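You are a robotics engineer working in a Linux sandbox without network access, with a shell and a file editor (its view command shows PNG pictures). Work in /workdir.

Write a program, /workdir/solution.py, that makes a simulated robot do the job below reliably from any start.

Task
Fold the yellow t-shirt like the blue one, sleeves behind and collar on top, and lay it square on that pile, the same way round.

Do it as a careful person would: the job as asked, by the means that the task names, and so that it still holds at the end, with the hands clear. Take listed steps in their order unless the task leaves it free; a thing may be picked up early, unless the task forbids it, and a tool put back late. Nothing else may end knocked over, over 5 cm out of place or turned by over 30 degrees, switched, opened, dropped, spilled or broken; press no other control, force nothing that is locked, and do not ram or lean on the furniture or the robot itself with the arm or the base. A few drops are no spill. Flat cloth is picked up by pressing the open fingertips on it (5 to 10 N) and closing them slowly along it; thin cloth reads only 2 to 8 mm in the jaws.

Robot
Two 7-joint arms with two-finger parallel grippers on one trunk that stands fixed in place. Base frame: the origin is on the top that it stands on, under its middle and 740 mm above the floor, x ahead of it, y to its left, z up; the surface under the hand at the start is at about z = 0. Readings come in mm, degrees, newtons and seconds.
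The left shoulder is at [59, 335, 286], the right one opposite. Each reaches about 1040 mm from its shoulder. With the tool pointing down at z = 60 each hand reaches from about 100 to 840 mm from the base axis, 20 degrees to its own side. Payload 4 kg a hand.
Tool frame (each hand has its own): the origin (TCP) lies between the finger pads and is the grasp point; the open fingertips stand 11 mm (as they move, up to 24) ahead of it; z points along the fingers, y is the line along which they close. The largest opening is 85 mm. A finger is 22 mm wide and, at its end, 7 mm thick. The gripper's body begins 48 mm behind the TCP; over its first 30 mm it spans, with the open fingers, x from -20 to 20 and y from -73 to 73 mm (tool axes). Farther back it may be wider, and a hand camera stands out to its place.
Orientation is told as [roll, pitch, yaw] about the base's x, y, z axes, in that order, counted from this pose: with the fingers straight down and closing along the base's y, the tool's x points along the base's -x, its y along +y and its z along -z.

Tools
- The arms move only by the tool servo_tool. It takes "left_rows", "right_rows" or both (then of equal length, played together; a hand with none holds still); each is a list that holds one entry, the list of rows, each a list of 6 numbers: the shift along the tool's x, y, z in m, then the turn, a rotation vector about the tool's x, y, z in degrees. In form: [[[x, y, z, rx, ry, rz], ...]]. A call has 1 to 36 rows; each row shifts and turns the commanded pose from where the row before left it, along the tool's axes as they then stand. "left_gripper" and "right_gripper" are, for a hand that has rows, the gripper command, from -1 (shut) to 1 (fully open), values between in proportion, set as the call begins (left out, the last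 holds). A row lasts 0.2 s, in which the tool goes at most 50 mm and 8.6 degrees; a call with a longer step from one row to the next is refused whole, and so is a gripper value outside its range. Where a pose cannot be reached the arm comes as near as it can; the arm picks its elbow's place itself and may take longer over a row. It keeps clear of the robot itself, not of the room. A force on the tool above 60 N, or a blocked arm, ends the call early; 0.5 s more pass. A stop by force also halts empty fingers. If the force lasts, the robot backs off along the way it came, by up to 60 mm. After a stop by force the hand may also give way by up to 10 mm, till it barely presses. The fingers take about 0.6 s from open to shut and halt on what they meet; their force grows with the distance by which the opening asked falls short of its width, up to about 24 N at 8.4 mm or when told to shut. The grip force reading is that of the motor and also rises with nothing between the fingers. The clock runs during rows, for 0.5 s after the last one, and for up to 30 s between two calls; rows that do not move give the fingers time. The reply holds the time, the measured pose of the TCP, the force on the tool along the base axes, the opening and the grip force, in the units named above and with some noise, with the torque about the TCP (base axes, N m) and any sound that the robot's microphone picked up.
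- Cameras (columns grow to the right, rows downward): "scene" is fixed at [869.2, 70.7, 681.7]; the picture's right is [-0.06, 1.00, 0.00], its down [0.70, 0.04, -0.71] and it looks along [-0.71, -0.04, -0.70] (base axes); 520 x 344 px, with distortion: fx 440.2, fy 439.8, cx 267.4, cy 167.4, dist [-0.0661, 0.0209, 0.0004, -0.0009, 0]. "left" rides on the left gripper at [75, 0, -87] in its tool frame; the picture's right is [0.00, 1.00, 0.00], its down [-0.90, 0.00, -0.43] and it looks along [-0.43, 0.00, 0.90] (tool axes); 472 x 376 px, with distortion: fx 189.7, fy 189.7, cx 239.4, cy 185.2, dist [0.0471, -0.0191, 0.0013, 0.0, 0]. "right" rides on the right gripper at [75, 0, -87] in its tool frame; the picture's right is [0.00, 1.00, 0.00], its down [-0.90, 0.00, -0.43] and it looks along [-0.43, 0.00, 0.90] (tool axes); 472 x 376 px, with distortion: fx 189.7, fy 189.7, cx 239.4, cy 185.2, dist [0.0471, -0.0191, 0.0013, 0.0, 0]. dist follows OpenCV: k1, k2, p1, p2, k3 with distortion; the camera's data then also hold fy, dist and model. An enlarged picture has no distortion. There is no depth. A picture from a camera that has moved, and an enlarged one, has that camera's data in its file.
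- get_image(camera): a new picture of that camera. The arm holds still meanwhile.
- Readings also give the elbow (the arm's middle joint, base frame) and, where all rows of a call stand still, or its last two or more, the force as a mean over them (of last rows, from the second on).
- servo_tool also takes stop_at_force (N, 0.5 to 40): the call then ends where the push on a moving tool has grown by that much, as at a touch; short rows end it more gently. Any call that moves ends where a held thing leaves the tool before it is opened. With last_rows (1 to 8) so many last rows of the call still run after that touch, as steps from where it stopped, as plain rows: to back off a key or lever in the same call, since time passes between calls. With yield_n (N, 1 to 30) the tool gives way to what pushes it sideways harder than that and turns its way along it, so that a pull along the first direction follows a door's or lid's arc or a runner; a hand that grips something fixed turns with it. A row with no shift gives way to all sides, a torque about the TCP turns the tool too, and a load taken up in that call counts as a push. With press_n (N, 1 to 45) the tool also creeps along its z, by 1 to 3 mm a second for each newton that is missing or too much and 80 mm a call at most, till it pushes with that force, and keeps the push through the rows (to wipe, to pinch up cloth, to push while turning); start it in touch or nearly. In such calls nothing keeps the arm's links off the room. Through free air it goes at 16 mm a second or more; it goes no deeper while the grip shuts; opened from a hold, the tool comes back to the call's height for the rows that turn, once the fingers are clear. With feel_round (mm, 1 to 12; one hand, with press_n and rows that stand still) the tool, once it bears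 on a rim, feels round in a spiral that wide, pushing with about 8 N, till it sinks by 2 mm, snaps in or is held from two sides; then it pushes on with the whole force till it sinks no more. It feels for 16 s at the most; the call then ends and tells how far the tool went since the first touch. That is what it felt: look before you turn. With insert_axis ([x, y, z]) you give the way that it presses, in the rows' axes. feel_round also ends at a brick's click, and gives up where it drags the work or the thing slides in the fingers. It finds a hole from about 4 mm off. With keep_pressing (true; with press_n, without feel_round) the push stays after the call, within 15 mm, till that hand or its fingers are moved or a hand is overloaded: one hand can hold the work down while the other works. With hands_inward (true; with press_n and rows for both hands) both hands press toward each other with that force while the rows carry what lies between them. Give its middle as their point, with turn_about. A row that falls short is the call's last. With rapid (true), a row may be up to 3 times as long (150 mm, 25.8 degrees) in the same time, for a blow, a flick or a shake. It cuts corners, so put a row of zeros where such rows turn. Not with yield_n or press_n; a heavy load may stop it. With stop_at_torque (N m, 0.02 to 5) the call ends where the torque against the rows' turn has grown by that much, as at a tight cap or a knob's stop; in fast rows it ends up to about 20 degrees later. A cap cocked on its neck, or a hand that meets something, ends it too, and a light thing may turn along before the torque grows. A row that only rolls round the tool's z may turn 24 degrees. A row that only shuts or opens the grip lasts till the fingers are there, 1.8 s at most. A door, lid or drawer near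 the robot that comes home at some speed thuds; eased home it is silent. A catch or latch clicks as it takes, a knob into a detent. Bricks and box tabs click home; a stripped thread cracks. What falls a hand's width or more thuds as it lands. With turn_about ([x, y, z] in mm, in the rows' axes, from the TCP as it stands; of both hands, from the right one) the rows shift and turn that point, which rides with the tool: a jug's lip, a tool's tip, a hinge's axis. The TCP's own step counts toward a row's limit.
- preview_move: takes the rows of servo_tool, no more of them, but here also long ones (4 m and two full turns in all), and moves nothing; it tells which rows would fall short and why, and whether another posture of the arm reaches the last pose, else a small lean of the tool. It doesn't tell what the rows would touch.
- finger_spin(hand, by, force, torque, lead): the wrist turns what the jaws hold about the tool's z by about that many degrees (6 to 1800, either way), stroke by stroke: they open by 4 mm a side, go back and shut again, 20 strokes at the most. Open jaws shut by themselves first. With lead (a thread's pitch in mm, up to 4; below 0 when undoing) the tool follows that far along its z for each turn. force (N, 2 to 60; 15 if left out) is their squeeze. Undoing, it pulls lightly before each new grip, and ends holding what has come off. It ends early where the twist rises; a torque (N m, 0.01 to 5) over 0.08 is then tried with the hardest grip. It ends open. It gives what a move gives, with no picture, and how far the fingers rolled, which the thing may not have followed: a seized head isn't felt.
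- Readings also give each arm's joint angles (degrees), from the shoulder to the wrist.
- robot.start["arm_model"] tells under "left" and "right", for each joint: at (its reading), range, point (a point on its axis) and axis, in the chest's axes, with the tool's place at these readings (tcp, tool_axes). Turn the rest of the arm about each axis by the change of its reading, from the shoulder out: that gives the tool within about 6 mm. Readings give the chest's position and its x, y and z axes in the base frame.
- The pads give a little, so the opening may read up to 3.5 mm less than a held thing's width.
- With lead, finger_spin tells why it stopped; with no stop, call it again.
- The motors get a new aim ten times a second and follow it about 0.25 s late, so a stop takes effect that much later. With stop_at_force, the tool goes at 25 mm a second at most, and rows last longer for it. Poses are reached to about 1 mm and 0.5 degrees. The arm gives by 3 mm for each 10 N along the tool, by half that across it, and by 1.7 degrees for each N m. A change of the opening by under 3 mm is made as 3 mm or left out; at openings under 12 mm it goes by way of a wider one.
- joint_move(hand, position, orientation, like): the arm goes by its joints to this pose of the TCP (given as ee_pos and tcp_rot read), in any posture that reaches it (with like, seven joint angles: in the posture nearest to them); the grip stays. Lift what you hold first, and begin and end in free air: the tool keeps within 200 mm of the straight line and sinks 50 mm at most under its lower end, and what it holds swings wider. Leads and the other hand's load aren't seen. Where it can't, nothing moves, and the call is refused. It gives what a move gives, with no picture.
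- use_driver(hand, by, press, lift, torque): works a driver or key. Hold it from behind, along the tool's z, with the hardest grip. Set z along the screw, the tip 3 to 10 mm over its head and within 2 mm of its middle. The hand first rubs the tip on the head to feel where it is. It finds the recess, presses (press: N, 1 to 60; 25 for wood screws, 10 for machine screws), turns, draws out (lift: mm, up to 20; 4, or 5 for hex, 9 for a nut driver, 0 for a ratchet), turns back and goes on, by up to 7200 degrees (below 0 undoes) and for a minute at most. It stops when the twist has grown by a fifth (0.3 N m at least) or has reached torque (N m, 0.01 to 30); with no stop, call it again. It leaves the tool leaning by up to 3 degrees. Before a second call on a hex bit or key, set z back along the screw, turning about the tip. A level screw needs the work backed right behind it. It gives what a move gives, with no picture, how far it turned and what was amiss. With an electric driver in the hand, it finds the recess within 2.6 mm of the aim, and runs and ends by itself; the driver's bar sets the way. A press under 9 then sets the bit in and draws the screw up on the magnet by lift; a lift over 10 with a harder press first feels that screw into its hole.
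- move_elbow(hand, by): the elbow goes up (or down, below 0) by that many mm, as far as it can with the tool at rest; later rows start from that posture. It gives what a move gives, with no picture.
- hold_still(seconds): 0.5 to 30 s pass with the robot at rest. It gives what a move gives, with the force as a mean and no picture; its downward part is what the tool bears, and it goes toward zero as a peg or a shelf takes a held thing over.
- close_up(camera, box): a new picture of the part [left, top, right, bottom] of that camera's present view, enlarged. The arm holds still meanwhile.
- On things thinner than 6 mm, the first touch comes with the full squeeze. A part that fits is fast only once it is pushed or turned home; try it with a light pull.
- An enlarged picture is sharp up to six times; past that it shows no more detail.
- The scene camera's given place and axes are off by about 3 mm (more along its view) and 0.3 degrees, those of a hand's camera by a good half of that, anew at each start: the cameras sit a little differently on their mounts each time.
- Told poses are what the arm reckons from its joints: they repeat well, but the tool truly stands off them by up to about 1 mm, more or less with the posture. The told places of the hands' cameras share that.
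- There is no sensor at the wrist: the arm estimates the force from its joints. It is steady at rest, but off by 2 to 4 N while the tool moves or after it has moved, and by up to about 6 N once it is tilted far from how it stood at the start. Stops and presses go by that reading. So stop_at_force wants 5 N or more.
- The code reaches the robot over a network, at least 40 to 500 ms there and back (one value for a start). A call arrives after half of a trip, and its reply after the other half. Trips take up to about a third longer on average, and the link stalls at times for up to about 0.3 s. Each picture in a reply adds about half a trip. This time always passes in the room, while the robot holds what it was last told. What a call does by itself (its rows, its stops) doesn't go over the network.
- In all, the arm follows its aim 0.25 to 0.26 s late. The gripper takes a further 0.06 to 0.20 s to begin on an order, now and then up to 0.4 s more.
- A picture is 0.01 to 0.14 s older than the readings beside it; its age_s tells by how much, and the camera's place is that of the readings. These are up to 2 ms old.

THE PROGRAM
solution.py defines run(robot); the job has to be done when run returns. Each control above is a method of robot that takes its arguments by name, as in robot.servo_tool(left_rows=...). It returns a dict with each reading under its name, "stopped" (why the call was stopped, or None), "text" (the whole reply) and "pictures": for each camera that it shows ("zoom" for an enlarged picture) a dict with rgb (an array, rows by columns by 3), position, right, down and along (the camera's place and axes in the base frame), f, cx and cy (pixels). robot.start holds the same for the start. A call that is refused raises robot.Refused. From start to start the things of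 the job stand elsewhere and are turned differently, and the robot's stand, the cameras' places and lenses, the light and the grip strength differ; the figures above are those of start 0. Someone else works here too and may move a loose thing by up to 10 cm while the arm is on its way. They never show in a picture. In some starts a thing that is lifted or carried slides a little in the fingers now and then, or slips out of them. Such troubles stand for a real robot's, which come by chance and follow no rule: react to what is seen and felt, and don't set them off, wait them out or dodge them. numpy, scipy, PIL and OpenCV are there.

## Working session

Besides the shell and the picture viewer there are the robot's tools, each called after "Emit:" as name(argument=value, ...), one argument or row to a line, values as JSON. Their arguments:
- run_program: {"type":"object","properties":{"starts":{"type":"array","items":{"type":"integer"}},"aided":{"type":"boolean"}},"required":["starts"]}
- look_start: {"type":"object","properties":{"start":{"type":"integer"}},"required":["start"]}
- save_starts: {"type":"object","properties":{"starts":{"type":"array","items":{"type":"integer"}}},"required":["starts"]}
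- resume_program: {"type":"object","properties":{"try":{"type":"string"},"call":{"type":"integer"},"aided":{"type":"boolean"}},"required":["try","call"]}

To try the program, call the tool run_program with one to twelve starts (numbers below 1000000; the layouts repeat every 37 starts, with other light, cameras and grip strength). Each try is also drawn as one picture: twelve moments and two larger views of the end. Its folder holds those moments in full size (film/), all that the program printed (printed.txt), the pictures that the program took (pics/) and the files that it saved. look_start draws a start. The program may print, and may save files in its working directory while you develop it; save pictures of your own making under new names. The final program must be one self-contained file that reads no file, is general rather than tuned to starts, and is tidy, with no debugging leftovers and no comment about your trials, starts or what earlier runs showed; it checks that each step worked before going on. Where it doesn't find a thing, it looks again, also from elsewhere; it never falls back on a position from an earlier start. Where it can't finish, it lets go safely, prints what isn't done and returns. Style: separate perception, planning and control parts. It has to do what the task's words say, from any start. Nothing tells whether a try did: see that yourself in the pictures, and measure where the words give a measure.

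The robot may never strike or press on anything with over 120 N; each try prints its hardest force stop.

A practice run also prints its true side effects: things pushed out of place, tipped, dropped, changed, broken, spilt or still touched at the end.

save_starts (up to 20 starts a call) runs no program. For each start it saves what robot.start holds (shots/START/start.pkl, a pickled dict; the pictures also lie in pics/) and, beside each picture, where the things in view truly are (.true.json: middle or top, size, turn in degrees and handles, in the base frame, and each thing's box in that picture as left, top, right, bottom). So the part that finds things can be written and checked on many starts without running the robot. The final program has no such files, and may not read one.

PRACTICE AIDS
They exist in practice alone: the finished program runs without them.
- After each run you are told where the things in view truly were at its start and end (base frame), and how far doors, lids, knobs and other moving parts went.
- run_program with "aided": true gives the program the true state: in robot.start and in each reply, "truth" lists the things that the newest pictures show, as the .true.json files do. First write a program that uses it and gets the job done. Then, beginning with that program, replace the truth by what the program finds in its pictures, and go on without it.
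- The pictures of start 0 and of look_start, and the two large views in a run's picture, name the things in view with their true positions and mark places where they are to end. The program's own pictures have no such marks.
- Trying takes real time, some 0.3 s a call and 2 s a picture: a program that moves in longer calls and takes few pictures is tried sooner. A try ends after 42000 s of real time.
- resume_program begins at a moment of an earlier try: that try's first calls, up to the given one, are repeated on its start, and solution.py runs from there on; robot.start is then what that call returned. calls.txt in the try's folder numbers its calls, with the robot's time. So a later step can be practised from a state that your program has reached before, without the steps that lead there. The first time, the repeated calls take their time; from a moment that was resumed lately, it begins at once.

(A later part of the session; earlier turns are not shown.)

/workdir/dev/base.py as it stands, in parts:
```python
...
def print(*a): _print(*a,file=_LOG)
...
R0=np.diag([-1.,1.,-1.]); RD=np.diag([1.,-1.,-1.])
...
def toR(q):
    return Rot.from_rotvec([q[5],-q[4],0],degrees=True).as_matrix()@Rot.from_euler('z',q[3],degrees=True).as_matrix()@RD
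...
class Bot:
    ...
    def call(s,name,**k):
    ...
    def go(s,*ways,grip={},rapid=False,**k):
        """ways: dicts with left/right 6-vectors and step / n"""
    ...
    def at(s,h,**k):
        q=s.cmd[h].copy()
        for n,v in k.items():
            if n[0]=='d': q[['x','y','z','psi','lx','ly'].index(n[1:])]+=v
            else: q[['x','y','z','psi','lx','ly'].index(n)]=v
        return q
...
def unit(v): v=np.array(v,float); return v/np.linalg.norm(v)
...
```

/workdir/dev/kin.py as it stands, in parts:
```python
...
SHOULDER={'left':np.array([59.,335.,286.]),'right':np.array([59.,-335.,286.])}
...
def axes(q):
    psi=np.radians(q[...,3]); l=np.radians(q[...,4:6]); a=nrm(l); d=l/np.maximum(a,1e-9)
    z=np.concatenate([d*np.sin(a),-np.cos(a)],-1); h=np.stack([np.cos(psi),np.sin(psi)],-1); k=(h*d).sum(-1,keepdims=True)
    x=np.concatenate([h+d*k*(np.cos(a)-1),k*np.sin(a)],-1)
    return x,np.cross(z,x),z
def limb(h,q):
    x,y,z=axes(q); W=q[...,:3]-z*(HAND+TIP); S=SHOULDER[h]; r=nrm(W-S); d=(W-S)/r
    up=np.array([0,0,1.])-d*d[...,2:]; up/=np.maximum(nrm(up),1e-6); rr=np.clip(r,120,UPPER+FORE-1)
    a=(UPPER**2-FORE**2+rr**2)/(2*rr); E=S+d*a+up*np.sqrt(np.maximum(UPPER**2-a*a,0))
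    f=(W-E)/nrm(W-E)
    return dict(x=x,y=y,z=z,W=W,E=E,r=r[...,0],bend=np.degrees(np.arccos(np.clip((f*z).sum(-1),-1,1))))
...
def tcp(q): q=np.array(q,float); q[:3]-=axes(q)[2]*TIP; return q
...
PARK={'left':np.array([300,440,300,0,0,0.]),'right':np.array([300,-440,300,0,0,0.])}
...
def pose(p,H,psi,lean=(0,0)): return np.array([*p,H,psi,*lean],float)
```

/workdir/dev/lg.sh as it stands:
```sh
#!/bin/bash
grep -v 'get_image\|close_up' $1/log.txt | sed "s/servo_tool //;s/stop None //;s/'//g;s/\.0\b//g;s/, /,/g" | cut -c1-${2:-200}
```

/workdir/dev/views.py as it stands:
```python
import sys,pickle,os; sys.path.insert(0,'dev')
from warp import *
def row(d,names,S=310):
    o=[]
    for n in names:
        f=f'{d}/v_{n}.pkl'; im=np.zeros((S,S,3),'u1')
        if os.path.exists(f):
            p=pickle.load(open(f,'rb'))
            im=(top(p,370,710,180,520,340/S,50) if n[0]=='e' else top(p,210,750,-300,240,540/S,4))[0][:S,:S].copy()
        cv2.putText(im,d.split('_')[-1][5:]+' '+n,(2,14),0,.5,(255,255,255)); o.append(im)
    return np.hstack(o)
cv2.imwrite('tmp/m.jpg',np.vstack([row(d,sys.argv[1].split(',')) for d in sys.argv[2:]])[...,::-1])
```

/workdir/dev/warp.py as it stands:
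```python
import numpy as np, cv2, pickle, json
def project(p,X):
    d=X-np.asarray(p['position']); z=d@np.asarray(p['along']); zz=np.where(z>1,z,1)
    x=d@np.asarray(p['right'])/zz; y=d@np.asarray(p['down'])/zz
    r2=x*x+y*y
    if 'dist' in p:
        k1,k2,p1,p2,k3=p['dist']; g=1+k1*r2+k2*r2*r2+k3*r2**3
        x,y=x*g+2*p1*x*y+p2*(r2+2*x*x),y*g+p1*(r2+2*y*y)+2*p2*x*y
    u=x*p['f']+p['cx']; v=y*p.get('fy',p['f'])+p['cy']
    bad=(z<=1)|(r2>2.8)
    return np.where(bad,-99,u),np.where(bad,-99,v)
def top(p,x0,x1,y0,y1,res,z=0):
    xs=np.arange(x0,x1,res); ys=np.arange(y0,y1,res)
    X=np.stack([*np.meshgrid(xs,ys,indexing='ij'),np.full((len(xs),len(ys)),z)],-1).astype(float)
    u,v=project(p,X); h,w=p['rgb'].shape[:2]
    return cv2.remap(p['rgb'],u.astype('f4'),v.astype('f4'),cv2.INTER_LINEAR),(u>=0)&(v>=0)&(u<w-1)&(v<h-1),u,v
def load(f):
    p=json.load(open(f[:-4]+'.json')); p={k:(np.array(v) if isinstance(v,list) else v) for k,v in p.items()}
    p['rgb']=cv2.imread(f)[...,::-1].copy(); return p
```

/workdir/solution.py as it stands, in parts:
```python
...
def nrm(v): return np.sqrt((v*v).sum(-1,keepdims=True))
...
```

```bash
cd /workdir; python3 dev/views.py b,c,d,e runs/013_start37 runs/013_start74 runs/013_start111 runs/013_start148; dev/lg.sh runs/013_start37 200 | sed 's/ z[0-9.]* F/ F/g'
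```

```text
# 1 3.6s clock 4.6 rows 14 l [422,180,200,90,0,-8] F[-1.1,-0.6,-0.3] w34.5 g0.1 r [488,-100,200,-90,0,8] F[-1.3,0.6,-0.6] w34.5 g0
# 2 13.7s clock 7.4 rows 5 l [422,135,27,90,0,-8] F[1.4,0.4,0] w34.5 g0.1 r [488,-61,27,-90,0,8] F[-2.1,1.2,-0.5] w34.5 g0
# 3 46.0s clock 9.5 rows 1 l [422,134,26,90,0,-8] F[-2,-0.9,6.5] w6.1 g22 r [490,-60,26,-90,0,8] F[0.7,-1.3,6.6] w3.2 g30.7
# 4 137.5s clock 14.6 rows 20 l [338,160,32,90,0,-10] F[0.5,-1.3,1.8] w6.1 g21.8 r [336,-310,31,-90,-5,5] F[0,2.7,0.2] w3.2 g30.3
# 5 23.7s clock 16.8 rows 4 l [339,159,152,90,0,-10] F[0.5,0.2,-1.8] w29.9 g0 r [337,-310,152,-90,-5,5] F[-1.7,0.7,-1.7] w30.4 g0
   Y {centre: [409,-68,7],top_z: 26,own_corners: [[621,-178,2],[559,109,5],[338,132,7],[332,-320,1]],lies_open: 0.67,neck: [436,-92,2]}
== hem cost 2.4
   route cost 0.3 4
# 7 8.8s clock 20.6 rows 11 l [555,94,25,-78,0,0] F[1.1,0.7,7] w33.9 g0.4 r [609,-166,24,-78,0,0] F[-0.8,0.8,6.8] w34.8 g0.8
   elbow off [173,193]
# 8 36.5s clock 22.7 rows 5 l [554,92,26,-78,0,0] F[-0.2,0.8,9.4] w3.2 g30.9 r [608,-166,25,-78,0,0] F[-2.3,-0.6,8] w2.3 g31.3
# 9 103.8s clock 29.2 rows 25 l [241,100,27,-90,21,6] F[-0.1,0.6,0.9] w3.2 g31 r [244,-176,29,-90,8,-14] F[0.6,2.3,0] w2.3 g31
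# 10 29.2s clock 32 rows 6 l [217,93,182,-90,20,5] F[0.8,2.7,-0.2] w30.4 g0.1 r [236,-159,186,-90,8,-13] F[-0.4,-0.1,-1.7] w30.4 g0.1
   route cost 0.4 5
# 11 2.9s clock 36.1 rows 10 l [452,-47,428,90,7,2] F[-0.2,2.4,-1] w20.3 g0 r [298,-439,320,0,0,0] F[-1,2.4,-0.6] w20.3 g0.1
   elbow off [21,31]
# 12 hold_still 1.2s clock 37.4 rows 0 l [452,-47,428,90,7,2] F[-0.2,2.3,-1.2] w20.3 g0.1 r [298,-439,321,0,0,0] F[-1,2.3,-0.6] w20.3 g0.1
   Y {centre: [449,-24,5],top_z: 29,own_corners: [[236,-183,13],[233,108,13],[512,167,1],[514,-213,1]],lies_open: 0.92,neck: [651,-24,2]}
sleeve 207.24680463084908 152.01665470748443 hem 151.29854520174666 421.6623378918466
== side cost 0.2
   route cost 0.3 4
# 15 10.2s clock 42.3 rows 8 l [514,-227,26,2,4,0] F[-2,0.6,8.7] w34.8 g1.2 r [244,-175,25,2,-7,0] F[-1.1,3.2,14.4] w36 g3.6
   elbow off [22,177]
# 16 28.1s clock 44.4 rows 5 l [516,-226,27,2,4,0] F[0.3,1.9,8.9] w2.9 g30.7 r [245,-177,27,2,-7,0] F[-1.7,0.2,20.4] w3.2 g30.6
# 17 50.8s clock 47 rows 12 l [513,-162,105,2,0,-8] F[-0.7,-0.3,-1.3] w2.9 g30.4 r [242,-155,65,2,0,-6] F[0.1,-1,-0.4] w3.2 g30.5
    TEXT [right hand out of reach,approached as far as the arm can: row 4 (row 4: joint 1 at its end (1 is at the shoulder); short by 13 mm and 2 degrees)]
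# 18 20.7s clock 48.5 rows 7 l [511,-76,70,2,1,-24] F[-1,-0.1,-0.8] w24.1 g0.1 r [242,-154,65,2,0,-6] F[0,-1,-0.3] w24.1 g0.1
    TEXT [right hand out of reach,approached as far as the arm can: row 1 (row 1: joint 1 at its end (1 is at the shoulder); short by 57 mm and 17 degrees)]
   Y {centre: [446,-29,5],top_z: 48,own_corners: [[235,-192,12],[223,95,13],[507,168,1],[502,-175,24]],lies_open: 0.91,neck: [648,-25,2]}
sleeve 208.21688341737686 143.77548445978366 hem 139.9311655807644 423.8400657799702
== side cost 0
   route cost 0.8 10
# 19 4.0s clock 51.9 rows 18 l [232,111,155,-178,0,0] F[-0.5,-0.2,0] w33.9 g0 r [258,-137,70,1,0,-5] F[-1.1,0.4,-1.2] w33.9 g0.2
    TEXT [right hand out of reach,approached as far as the arm can: row 11 (row 11: joint 1 at its end (1 is at the shoulder); short by 65 mm and 1 degrees)]
   elbow off [281,323]
# 20 1.2s clock 53.4 rows 13 l [232,111,140,-178,0,0] F[-0.2,2.1,1] w0 g24.9 r [263,-132,70,1,0,-5] F[-0.8,-1,-0.3] w0 g23
    TEXT [right hand out of reach,approached as far as the arm can: row 1 (row 1: joint 1 at its end (1 is at the shoulder); short by 38 mm and 0 degrees)]
# 21 1.0s clock 54.3 rows 20 l [232,111,129,-178,0,0] F[0.3,1.2,-0.7] w0 g24.7 r [272,-123,70,1,0,-4] F[-0.3,-0.1,0.1] w0 g23.4
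    TEXT [right hand out of reach,approached as far as the arm can: row 1 (row 1: joint 1 at its end (1 is at the shoulder); short by 32 mm and 1 degrees)]
# 22 14.3s clock 57.9 rows 8 l [238,-45,178,-178,-1,40] F[-0.1,2.8,0.4] w24.1 g0.2 r [519,-95,179,2,-1,40] F[-0.6,0.7,-2.3] w24.1 g0.1
   route cost 0.5 6
# 23 4.2s clock 63.3 rows 12 l [452,-45,436,90,7,2] F[0.4,-0.2,0.3] w20 g0 r [299,-441,323,0,0,0] F[1.6,-1,0.3] w20 g0
   elbow off [38,371]
# 24 hold_still 1.3s clock 64.5 rows 0 l [452,-45,436,90,7,2] F[0,-0.2,-0.4] w20 g0 r [299,-441,323,0,0,0] F[1.6,-1,0.3] w20 g0.1
   Y {centre: [446,-29,5],top_z: 48,own_corners: [[235,-192,12],[223,95,13],[507,168,1],[502,-175,24]],lies_open: 0.92,neck: [648,-25,2]}
strip 11.128909418357182 149.03802784957432 443.40249588554707 1.6449944543347153
== half cost 1.1
   route cost 0.4 5
# 27 15.9s clock 72.7 rows 14 l [221,108,25,-88,0,0] F[-1,2.6,5.9] w33.9 g0.4 r [230,-184,26,92,1,-12] F[-0.7,1,6.9] w34.5 g0.3
   elbow off [166,30]
# 28 31.1s clock 74.8 rows 5 l [221,108,26,-88,0,0] F[-0.4,1.4,3.9] w2.3 g30.5 r [231,-182,27,92,1,-12] F[2.3,2.3,10.7] w1.2 g31.2
# 29 84.6s clock 79.2 rows 17 l [624,135,47,-88,-24,-7] F[0.4,-0.6,-0.1] w2.3 g30.8 r [632,-166,46,92,-23,4] F[-1.7,0.3,0.8] w1.2 g30.7
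# 30 20.7s clock 81.1 rows 6 l [647,145,202,-88,-15,-11] F[0,-1.1,-1.9] w24.4 g0 r [654,-173,202,92,-12,7] F[1.3,1.9,-1.7] w24.1 g0
   route cost 0.5 6
# 31 3.4s clock 85.4 rows 12 l [553,-44,435,90,15,-3] F[1.3,0,-2.1] w20.3 g0.1 r [298,-441,323,0,0,0] F[-1.9,1,-1.3] w20 g0
   elbow off [37,21]
# 32 hold_still 1.3s clock 86.7 rows 0 l [553,-44,435,90,14,-3] F[1.2,0.1,-2] w20.3 g0 r [299,-441,323,0,0,0] F[-1.9,1,-1.2] w20 g0
   Y {centre: [524,-22,8],top_z: 38,own_corners: [[623,-147,31],[635,128,11],[498,172,1],[498,-178,21]],lies_open: 0.5,neck: [637,-24,2]}
pack 6.132733701471992 168.11789444768306 236.3338695646056 12.188077073035524
== carry cost 2.3
   route cost 0.3 4
# 35 15.8s clock 90.4 rows 7 l [431,139,26,92,0,0] F[1.8,1.5,-0.2] w40.3 g0.1 r [441,-196,25,92,0,0] F[-2.2,0.8,0] w40 g0
   elbow off [65,5]
# 36 51.7s clock 92.6 rows 5 l [431,139,28,92,0,0] F[1.6,1.9,-0.4] w2.9 g30.3 r [441,-196,26,92,0,0] F[-2.9,1.2,-0.7] w1.7 g30.8
# 37 84.2s clock 98.7 rows 27 l [488,562,271,64,0,0] F[0.4,-0.2,-0.7] w2.9 g30.8 r [338,258,273,64,1,2] F[-1.1,-1.5,0.3] w1.7 g30.5
   Y {centre: [423,410,153],top_z: 262,own_corners: [[385,261,53],[538,531,68],[468,589,113],[369,234,113]],lies_open: 0.18,neck: [427,399,41]}
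# 39 61.3s clock 102.5 rows 10 l [707,447,80,64,-11,25] F[0.1,1.4,-0.1] w2.3 g30.4 r [564,143,78,64,-26,34] F[-1.5,0.4,-1.3] w1.7 g30.5
# 40 32.5s clock 104.5 rows 6 l [715,417,231,64,-3,26] F[1.1,2.1,-0.1] w30.4 g0.2 r [591,103,217,64,-22,37] F[-2.2,3.3,-3.6] w30.4 g0
   route cost 0.6 8
# 41 2.6s clock 107.9 rows 8 l [520,342,434,90,0,8] F[0.8,-0.4,-1.3] w19.7 g0 r [300,-441,324,0,0,0] F[-3.4,1.4,-1.6] w20.3 g0.1
   elbow off [65,9]
# 42 hold_still 0.9s clock 109.1 rows 0 l [520,342,434,90,0,8] F[0.8,-0.3,-1.3] w19.7 g0.2 r [300,-441,324,0,0,0] F[-3.5,1.4,-1.5] w20.3 g0
   Y {centre: [551,347,33],top_z: 59,own_corners: [[424,277,2],[549,464,3],[645,505,1],[493,194,1]],lies_open: 0.47,neck: [443,393,45]}
   route cost 0.4 5
# 46 2.2s clock 113.1 rows 5 l [389,135,148,50,32,38] F[1.3,3.4,2.9] w59.7 g0 r [299,-441,324,0,0,0] F[-3.3,1.3,-1.7] w60.3 g0.1
   elbow off [95,10]
```

View /workdir/tmp/m.jpg

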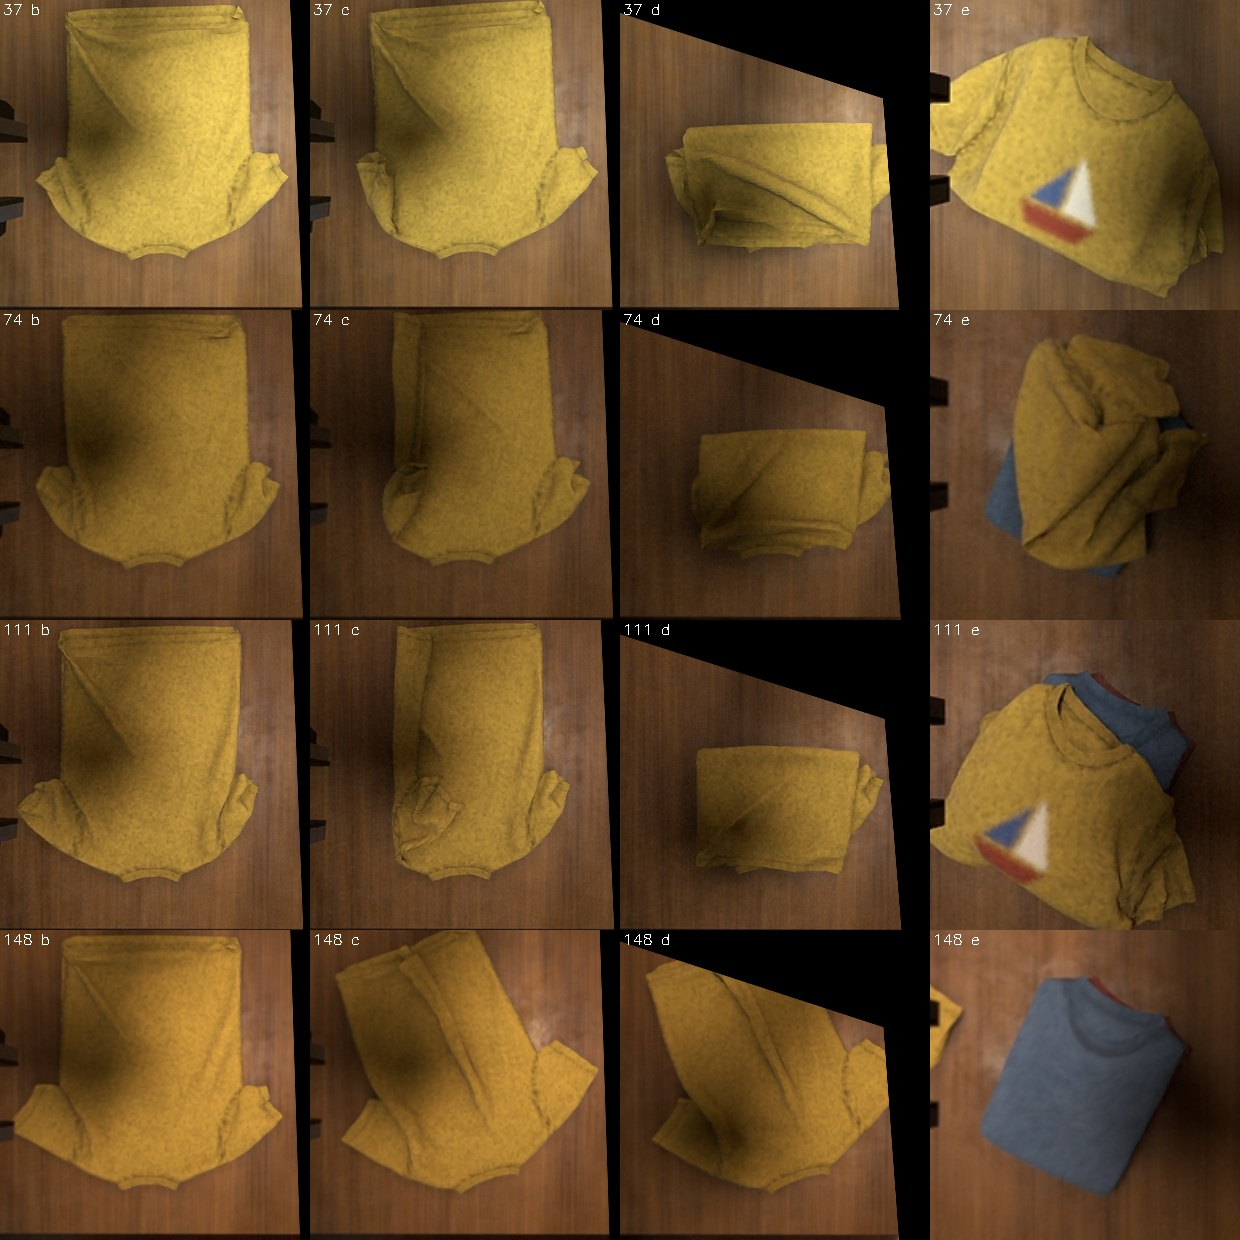

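```bash
cd /workdir; cat >> dev/kin.py <<'EOF'
def joints(h,q,swivel=0):
    x,y,z=axes(q); L=limb(h,q); S=SHOULDER[h]; W=L['W']; d=unit(W-S); E=S+Rot.from_rotvec(d*swivel,degrees=True).apply(L['E']-S)
    up=unit(E-S); f=unit(W-E); a4=unit(np.cross(up,f))
    sa=lambda a,b,n:np.degrees(np.arctan2(np.cross(a,b)@n,a@b))
    a2=unit(np.cross([0,0,1.],up)); a2*=np.sign(a2@a4); a6=unit(np.cross(f,z)); a6*=np.sign(a6@a4)
    j=np.array([-sa(np.array([0,1.,0]),a2,np.array([0,0,1.])),sa(np.array([0,0,1.]),up,a2),sa(a2,a4,up),sa(up,f,a4),sa(a4,a6,f),sa(f,z,a6),sa(a6,-y,z)])
    return j*([1,1,1,1,1,1,1] if h=='left' else [-1,1,-1,1,-1,1,-1])
def jmove(b,h,q,swivel=0):
    t=tcp(q); rpy=Rot.from_matrix(toR(t)@R0).as_euler('xyz',degrees=True); like=joints(h,q,swivel)
    o=b.call('joint_move',hand=h,position=t[:3].tolist(),orientation=rpy.tolist(),like=like.tolist()); b.cmd[h]=b.pose(h)
    print('   like',like.round(),'got',o[h+'_joint angles']); return o
EOF
cat > dev/k1.py <<'EOF'
def run(robot):
    b=Bot(robot); D=[]; h='left'
    def rec(tag): D.append((tag,b.pose(h),b.last[h+'_joint angles'],b.last[h+'_elbow'],b.last['clock']))
    def mv(tag,n=1,**k):
        for _ in range(n): b.go({h:b.at(h,**k)},rapid=True); rec(tag)
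    rec('start'); mv('still',2,dz=.1)
    mv('psi',8,dpsi=-36); mv('psi+',3,dpsi=36)
    jmove(b,'right',PARK['right']); jmove(b,h,pose([450,200],250,0)); rec('jm'); mv('still',1,dz=.1)
    mv('y-',3,dy=-100); mv('x-',2,dx=-100); mv('y+',5,dy=100); mv('x+',2,dx=100); mv('y-',2,dy=-100)
    jmove(b,h,pose([450,200],250,0),40); rec('jm40'); mv('z',2,dz=50); mv('z',2,dz=-50)
    o=b.call('move_elbow',hand=h,by=300); b.cmd[h]=b.pose(h); rec('elb')
    mv('ly',2,dly=20); mv('ly',4,dly=-20); mv('ly',2,dly=20); mv('lx',2,dlx=20); mv('lx',3,dlx=-20)
    jmove(b,h,pose([250,200],120,0,(-5,5))); rec('jm'); mv('z',2,dz=-45); mv('ly',2,dly=20); mv('ly',4,dly=-20); mv('ly',2,dly=20); mv('psi',3,dpsi=-40); mv('z',3,dz=120)
    o=robot.preview_move(left_rows=[[[0.1,0,0,0,0,0],[0,0,0,0,0,90],[0,0.9,0,0,0,0]]]); print({k:v for k,v in o.items()})
    o=robot.preview_move(left_rows=[[[0.1,0,0,0,0,0]]],right_rows=[[[0.1,0,0,0,0,0]]]); print({k:v for k,v in o.items()})
    pickle.dump(D,open('D.pkl','wb'))
EOF
cat dev/base.py dev/kin.py dev/k1.py > solution.py
```

```text
(no output)
```

Emit:
run_program(
  starts=[37],
)

```text
start 37: the program ran to its end; ended at 100 s after 68 calls; force stops 0; side effects: none; picture: runs/014_start37/film.png
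truly, at the start (base frame, mm): yellow t-shirt middle [473.0, 36.0, 31.0], its own corners (two of the hem, then the upper outer ends) [[505.0, 41.0, 2.0], [478.0, 53.0, 1.0], [419.0, 128.0, 1.0], [476.0, -69.0, 2.0]], the middle of its top edge [427.0, 11.0, 2.0], 21% lying open; folded blue t-shirt middle [540.0, 350.0, 31.0], turned 64.0 degrees; folded red t-shirt middle [536.0, 356.0, 10.0], turned 61.0 degrees
truly, at the end (base frame, mm): yellow t-shirt middle [473.0, 36.0, 31.0], its own corners (two of the hem, then the upper outer ends) [[505.0, 41.0, 2.0], [478.0, 53.0, 1.0], [419.0, 128.0, 1.0], [476.0, -69.0, 2.0]], the middle of its top edge [427.0, 11.0, 2.0], 21% lying open
```

```bash
cd /workdir; grep -v '^# .*servo' runs/014_start37/log.txt | cut -c1-700; python3 -c "
import pickle,numpy as np
for t,q,j,e,c in pickle.load(open('runs/014_start37/D.pkl','rb')): print(t,q.round().astype(int).tolist(),np.round(j).astype(int).tolist(),np.round(e).astype(int).tolist(),c)" | tr -d ' '
```

```text
    TEXT ['left hand out of reach, approached as far as the arm can: row 1 (row 1: joint 6, 7 at its end (1 is at the shoulder); short by 1.0 mm and 5.0 degrees)']
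    TEXT ['left hand out of reach, approached as far as the arm can: row 1 (row 1: joint 6, 7 at its end (1 is at the shoulder); short by 1.0 mm and 18.0 degrees)']
    TEXT ['left hand out of reach, approached as far as the arm can: row 1 (row 1: joint 6, 7 at its end (1 is at the shoulder); short by 1.0 mm and 18.0 degrees)']
    TEXT ['left hand out of reach, approached as far as the arm can: row 1 (row 1: joint 6, 7 at its end (1 is at the shoulder); short by 1.0 mm and 18.0 degrees)']
    TEXT ['left hand out of reach, approached as far as the arm can: row 1 (row 1: joint 6, 7 at its end (1 is at the shoulder); short by 1.0 mm and 18.0 degrees)']
    TEXT ['left hand out of reach, approached as far as the arm can: row 1 (row 1: joint 6, 7 at its end (1 is at the shoulder); short by 1.0 mm and 18.0 degrees)']
# 14 joint_move 4.5s clock 20.6 rows 0 stop None l [424, 163, 297, -158, 1, 0] z297.0 F[0.6, 0.9, -0.1] w85.3 g0.0 r [300, -440, 324, 0, 0, 0] z323.9 F[-0.8, 1.3, -0.7] w85.3 g0.1
   like [-24.  -6.  -0. 109.  -0.  77.  24.] got [-24.4, -5.8, 0.2, 108.9, 0.2, 76.8, 24.5]
# 15 joint_move 5.5s clock 28.4 rows 0 stop None l [450, 200, 274, 0, 0, 0] z273.6 F[0.0, -1.2, -1.7] w85.3 g0.1 r [300, -440, 324, 0, 0, 0] z323.9 F[-0.8, 1.2, -0.7] w85.3 g0.0
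   like [ 19.  16.  -0.  93.   0.  70. -19.] got [17.4, 16.1, -1.1, 93.9, 0.4, 70.1, -18.6]
# 31 joint_move 2.1s clock 50.8 rows 0 stop None l [450, 200, 274, 0, 0, 0] z274.0 F[0.0, 0.2, -0.2] w85.3 g0.1 r [300, -440, 324, 0, 0, 0] z323.8 F[-1.3, -0.8, -2.2] w85.3 g0.1
   like [ 66.  33.  76.  93. -32.  80.  14.] got [67.1, 28.3, 74.0, 95.4, -27.8, 77.7, 11.3]
# 36 move_elbow 1.7s clock 57.0 rows 0 stop None l [450, 200, 274, 0, 0, 0] z274.2 F[0.3, 0.4, 1.1] w85.3 g0.0 r [300, -440, 324, 0, 0, 0] z323.8 F[-1.3, -0.8, -2.2] w85.3 g0.0
    TEXT ['left hand out of reach, approached as far as the arm can: row 1']
# 50 joint_move 2.3s clock 76.6 rows 0 stop None l [252, 198, 144, 0, -5, 5] z143.7 F[0.6, 0.5, -1.1] w85.3 g0.0 r [300, -440, 324, 0, 0, 0] z323.8 F[-2.6, 0.1, -1.1] w85.3 g0.1
   like [ 37.  11.   0. 131.   1.  45. -38.] got [35.9, 10.7, 0.3, 131.5, 1.5, 44.9, -36.8]
    TEXT ['left hand out of reach, approached as far as the arm can: row 1 (row 1: joint 4 at its end (1 is at the shoulder); short by 0.0 mm and 20.0 degrees)']
{'stopped': None, 'text': 'left hand would fall short: row 3 (row 3: joint 6, 7 at its end (1 is at the shoulder); short by 610.0 mm and 2.0 degrees; no clear posture reaches the last pose from here)', 'left hand would fall short': 'row 3 (row 3: joint 6, 7 at its end (1 is at the shoulder); short by 610.0 mm and 2.0 degrees; no clear posture reaches the last pose from here)', 'pictures': {}}
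{'stopped': None, 'text': 'every row is in reach', 'every row is in reach': '', 'pictures': {}}
start[429,164,299,-180,0,0][-1,17,-33,91,10,75,146][180,338,689]0.0
still[429,164,299,-180,0,0][-1,17,-33,91,10,75,146][180,338,689]0.8
still[429,164,299,-180,0,0][-1,17,-33,91,10,75,146][180,338,689]1.8
psi[430,165,299,-216,0,0][-19,25,-63,90,23,78,169][222,395,669]3.0
psi[429,164,299,-252,0,0][-22,53,-104,90,52,100,175][362,467,545]4.5
psi[429,164,299,-265,0,0][-14,67,-120,90,63,118,175][428,440,458]5.7
psi[428,164,299,-265,0,0][-14,66,-120,91,63,117,175][428,441,459]6.6
psi[427,164,298,-265,0,0][-14,67,-120,91,63,117,176][428,441,458]7.5
psi[426,164,298,-265,0,0][-14,67,-121,91,63,117,176][428,441,458]8.4
psi[425,163,298,-265,0,0][-14,66,-120,91,63,117,175][428,440,458]9.3
psi[424,163,296,-266,0,0][-14,67,-121,92,63,117,176][428,440,458]10.3
psi+[424,163,297,-230,1,0][-23,49,-100,92,49,96,156][343,466,566]11.5
psi+[425,163,297,-194,0,0][-23,30,-75,91,30,81,140][247,421,652]12.6
psi+[424,163,297,-158,0,0][-9,19,-46,92,14,75,119][188,358,686]13.9
jm[450,200,274,0,0,0][17,16,-1,94,0,70,-19][173,300,690]28.4
still[450,200,274,0,0,0][17,16,-1,94,0,70,-19][173,300,690]29.4
y-[451,101,275,0,0,0][28,22,-4,86,2,73,-32][199,263,677]31.1
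y-[451,2,275,0,0,0][37,29,-5,73,3,78,-42][227,210,653]32.0
y-[451,-100,275,0,0,0][46,40,-5,55,3,86,-49][252,142,609]33.8
x-[352,-100,274,0,0,0][52,31,-6,71,3,78,-58][195,164,648]35.6
x-[250,-100,275,0,0,0][61,24,-8,82,3,74,-69][147,184,671]36.7
y+[251,0,275,0,0,0][54,12,-7,99,2,69,-62][117,260,697]38.4
y+[250,100,275,0,0,0][46,1,-4,112,0,67,-50][70,328,707]39.4
y+[249,200,274,0,0,0][38,-9,4,121,0,68,-35][14,373,702]40.4
y+[249,300,274,0,0,0][34,-16,19,125,5,70,-18][-29,398,691]41.5
y+[249,400,274,0,0,0][31,-18,37,124,12,71,1][-48,402,686]42.6
x+[350,400,274,0,0,0][32,0,47,113,0,67,15][70,332,707]43.7
x+[450,401,274,0,0,0][25,17,47,98,-13,71,24][178,283,687]44.9
y-[450,300,274,0,0,0][40,16,45,99,-11,70,8][156,260,690]46.0
y-[450,201,274,0,0,0][48,18,41,95,-12,72,-5][154,234,685]47.7
jm40[450,200,274,0,0,0][67,28,74,95,-28,78,11][149,145,653]50.8
z[450,199,324,0,0,0][68,26,76,89,-25,85,9][139,158,662]51.7
z[450,201,374,0,0,0][68,24,76,81,-23,93,6][137,172,668]52.6
z[450,200,324,0,0,0][68,26,76,88,-25,86,9][141,158,661]53.5
z[450,201,274,0,0,0][67,28,73,95,-27,78,11][150,147,654]54.5
elb[450,200,274,0,0,0][39,17,27,95,-8,71,-10][160,258,688]57.0
ly[451,200,274,0,0,20][50,24,28,89,7,78,-25][174,203,670]58.1
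ly[450,200,275,0,0,40][58,34,30,83,18,88,-34][190,134,635]59.1
ly[449,200,274,0,0,20][50,23,27,89,8,78,-26][175,205,671]60.0
ly[450,199,274,0,0,0][37,16,25,95,-7,70,-11][160,262,689]61.0
ly[450,200,274,0,0,-20][14,14,14,100,-25,68,9][163,310,693]62.1
ly[450,200,275,0,0,-40][-8,18,2,105,-43,71,30][191,355,685]63.3
ly[450,200,274,0,0,-20][14,14,13,100,-25,68,9][164,310,693]64.4
ly[450,200,274,0,0,0][37,16,24,94,-7,71,-11][161,262,689]65.5
lx[450,200,274,0,20,0][46,4,24,113,8,46,-28][87,310,705]66.7
lx[451,200,274,0,40,0][50,-3,16,131,54,27,-77][53,347,706]68.7
lx[450,200,274,0,20,0][46,4,23,113,9,46,-28][86,311,705]70.7
lx[450,200,274,0,0,0][36,16,24,94,-7,71,-11][161,263,689]71.9
lx[450,200,275,0,-20,0][23,30,14,76,-10,95,-8][258,252,649]73.2
jm[252,198,144,0,-5,5][36,11,0,132,2,45,-37][126,289,699]76.6
z[252,198,99,0,-5,5][36,18,0,135,2,34,-37][168,258,686]77.5
z[252,198,54,0,-5,5][36,26,1,138,2,23,-38][214,224,663]78.4
ly[252,197,54,0,-5,25][59,35,11,127,10,41,-57][191,126,630]79.6
ly[252,198,55,0,-5,45][68,48,14,114,12,60,-64][183,42,567]80.7
ly[252,198,54,0,-5,25][52,35,2,127,16,42,-64][212,145,631]81.9
ly[252,198,54,0,-5,5][30,26,-8,138,12,23,-48][225,242,663]83.2
ly[252,198,54,0,-5,-15][-32,50,-69,145,73,31,-97][323,506,563]86.8
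ly[252,198,54,0,-5,-15][-36,63,-83,145,78,48,-105][357,555,482]89.1
ly[253,198,54,0,-5,4][-13,56,-77,137,66,60,-111][395,416,525]90.2
ly[253,198,54,0,-5,25][8,58,-67,125,56,75,-113][414,290,511]91.4
psi[253,197,54,-40,-5,24][4,72,-82,125,62,91,-84][459,313,419]92.6
psi[253,197,54,-80,-5,25][4,81,-89,125,64,101,-49][474,314,359]94.0
psi[253,198,54,-120,-5,25][5,90,-98,125,65,111,-15][480,307,295]95.4
z[252,158,167,-120,-5,25][7,68,-99,114,49,107,-5][447,294,448]96.5
z[252,157,288,-120,-5,24][2,47,-97,101,35,110,13][363,333,579]97.6
z[253,158,406,-120,-5,25][0,25,-82,83,24,118,40][231,340,671]99.8
```

```bash
cd /workdir; cat > tmp/fitik.py <<'EOF'
import sys,os; os.chdir('/workdir/tmp/dry'); sys.path.insert(0,'/workdir')
from solution import *
from solution import _print
print=_print
from scipy.optimize import least_squares
s=pickle.load(open('/workdir/shots/37/start.pkl','rb')); M=s['arm_model']['left']; C=np.array(s['chest position'])
P0=np.array(M['point'])+C; A0=np.array(M['axis']); A0/=nrm(A0); T0=np.array(M['tcp'])+C; RT=np.array(M['tool_axes']).T; q0=np.array(M['at'])
def fk(q):
    R=np.eye(3); t=np.zeros(3); P=[];A=[]
    for i in range(7):
        P.append(R@P0[i]+t); A.append(R@A0[i]); r=Rot.from_rotvec(A0[i]*(q[i]-q0[i]),degrees=True).as_matrix()
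        t=t+R@(P0[i]-r@P0[i]); R=R@r
    return R@T0+t,R@RT,np.array(P),np.array(A)
def sim(q,a,b,w,n=12):
    q=np.array(q,float)
    for k in range(1,n+3):
        g=a+(b-a)*min(k/n,1); p,R,P,A=fk(q); e=np.r_[(g[:3]-p)/1000,Rot.from_matrix(toR(g)@R.T).as_rotvec()]
        J=np.vstack([np.cross(A,(p-P)/1000).T,A.T]); q+=np.degrees(w*(np.linalg.pinv(J*w)@e))
    return q
D=pickle.load(open('/workdir/runs/014_start37/D.pkl','rb'))
S=[(a,b) for a,b in zip(D,D[1:]) if b[0] not in('jm','jm40','elb','still') and max(abs(a[2][6]),abs(b[2][6]))<170 and max(a[2][3],b[2][3])<144]
def res(x): return np.concatenate([sim(a[2],a[1],b[1],np.exp(np.r_[0,x]))-b[2] for a,b in S])
r=res(np.zeros(6)).reshape(-1,7); print(np.sqrt((r**2).mean()))
for (a,b),e in zip(S,r): print(b[0],e.round().astype(int).tolist(),end='; ')
EOF
python3 tmp/fitik.py | tr -d ' '
```

```text
4.215227991309221
psi[13,-7,23,0,-11,-3,11];psi+[-2,12,-17,0,13,9,-13];psi+[-10,6,-19,0,9,3,-9];y-[0,0,0,0,0,0,0];y-[0,0,0,0,0,0,0];y-[0,0,0,0,0,0,0];x-[0,0,0,0,0,0,0];x-[0,0,0,0,0,0,0];y+[0,0,0,0,0,0,0];y+[1,0,1,0,0,0,0];y+[1,0,1,0,0,0,0];y+[-3,0,-2,0,-1,0,1];y+[-1,0,-1,0,0,0,1];x+[1,0,1,0,0,0,0];x+[0,0,0,0,0,0,0];y-[-1,0,-1,0,0,0,0];y-[1,0,1,0,-1,0,1];z[0,0,0,0,0,0,0];z[0,0,1,0,-1,0,1];z[0,0,-1,0,0,0,0];z[0,0,1,0,-1,0,1];ly[0,0,1,0,0,0,0];ly[0,0,1,0,0,0,0];ly[0,0,1,0,0,0,0];ly[0,0,1,0,0,0,0];ly[8,0,10,0,-3,1,3];ly[8,0,11,0,-3,2,3];ly[-8,0,-10,0,2,-1,-3];ly[-8,0,-11,0,3,0,-3];lx[0,0,0,0,0,0,0];lx[0,0,0,0,0,0,0];lx[1,0,1,0,0,0,0];lx[0,0,0,0,0,0,0];lx[5,1,9,0,-3,1,3];z[0,0,0,0,0,0,0];z[0,0,0,0,0,0,0];ly[0,0,0,0,0,0,0];ly[0,0,0,0,0,0,0];ly[7,0,9,0,-7,-1,8];ly[1,0,1,0,-1,0,2];ly[0,0,0,0,0,0,0];psi[1,-7,7,0,-2,-8,5];psi[0,-1,1,0,0,-2,1];psi[0,-2,2,0,0,-2,1];z[3,8,-8,0,1,9,-8];z[4,11,-11,0,3,8,-13];z[2,15,-20,0,6,9,-21];
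```

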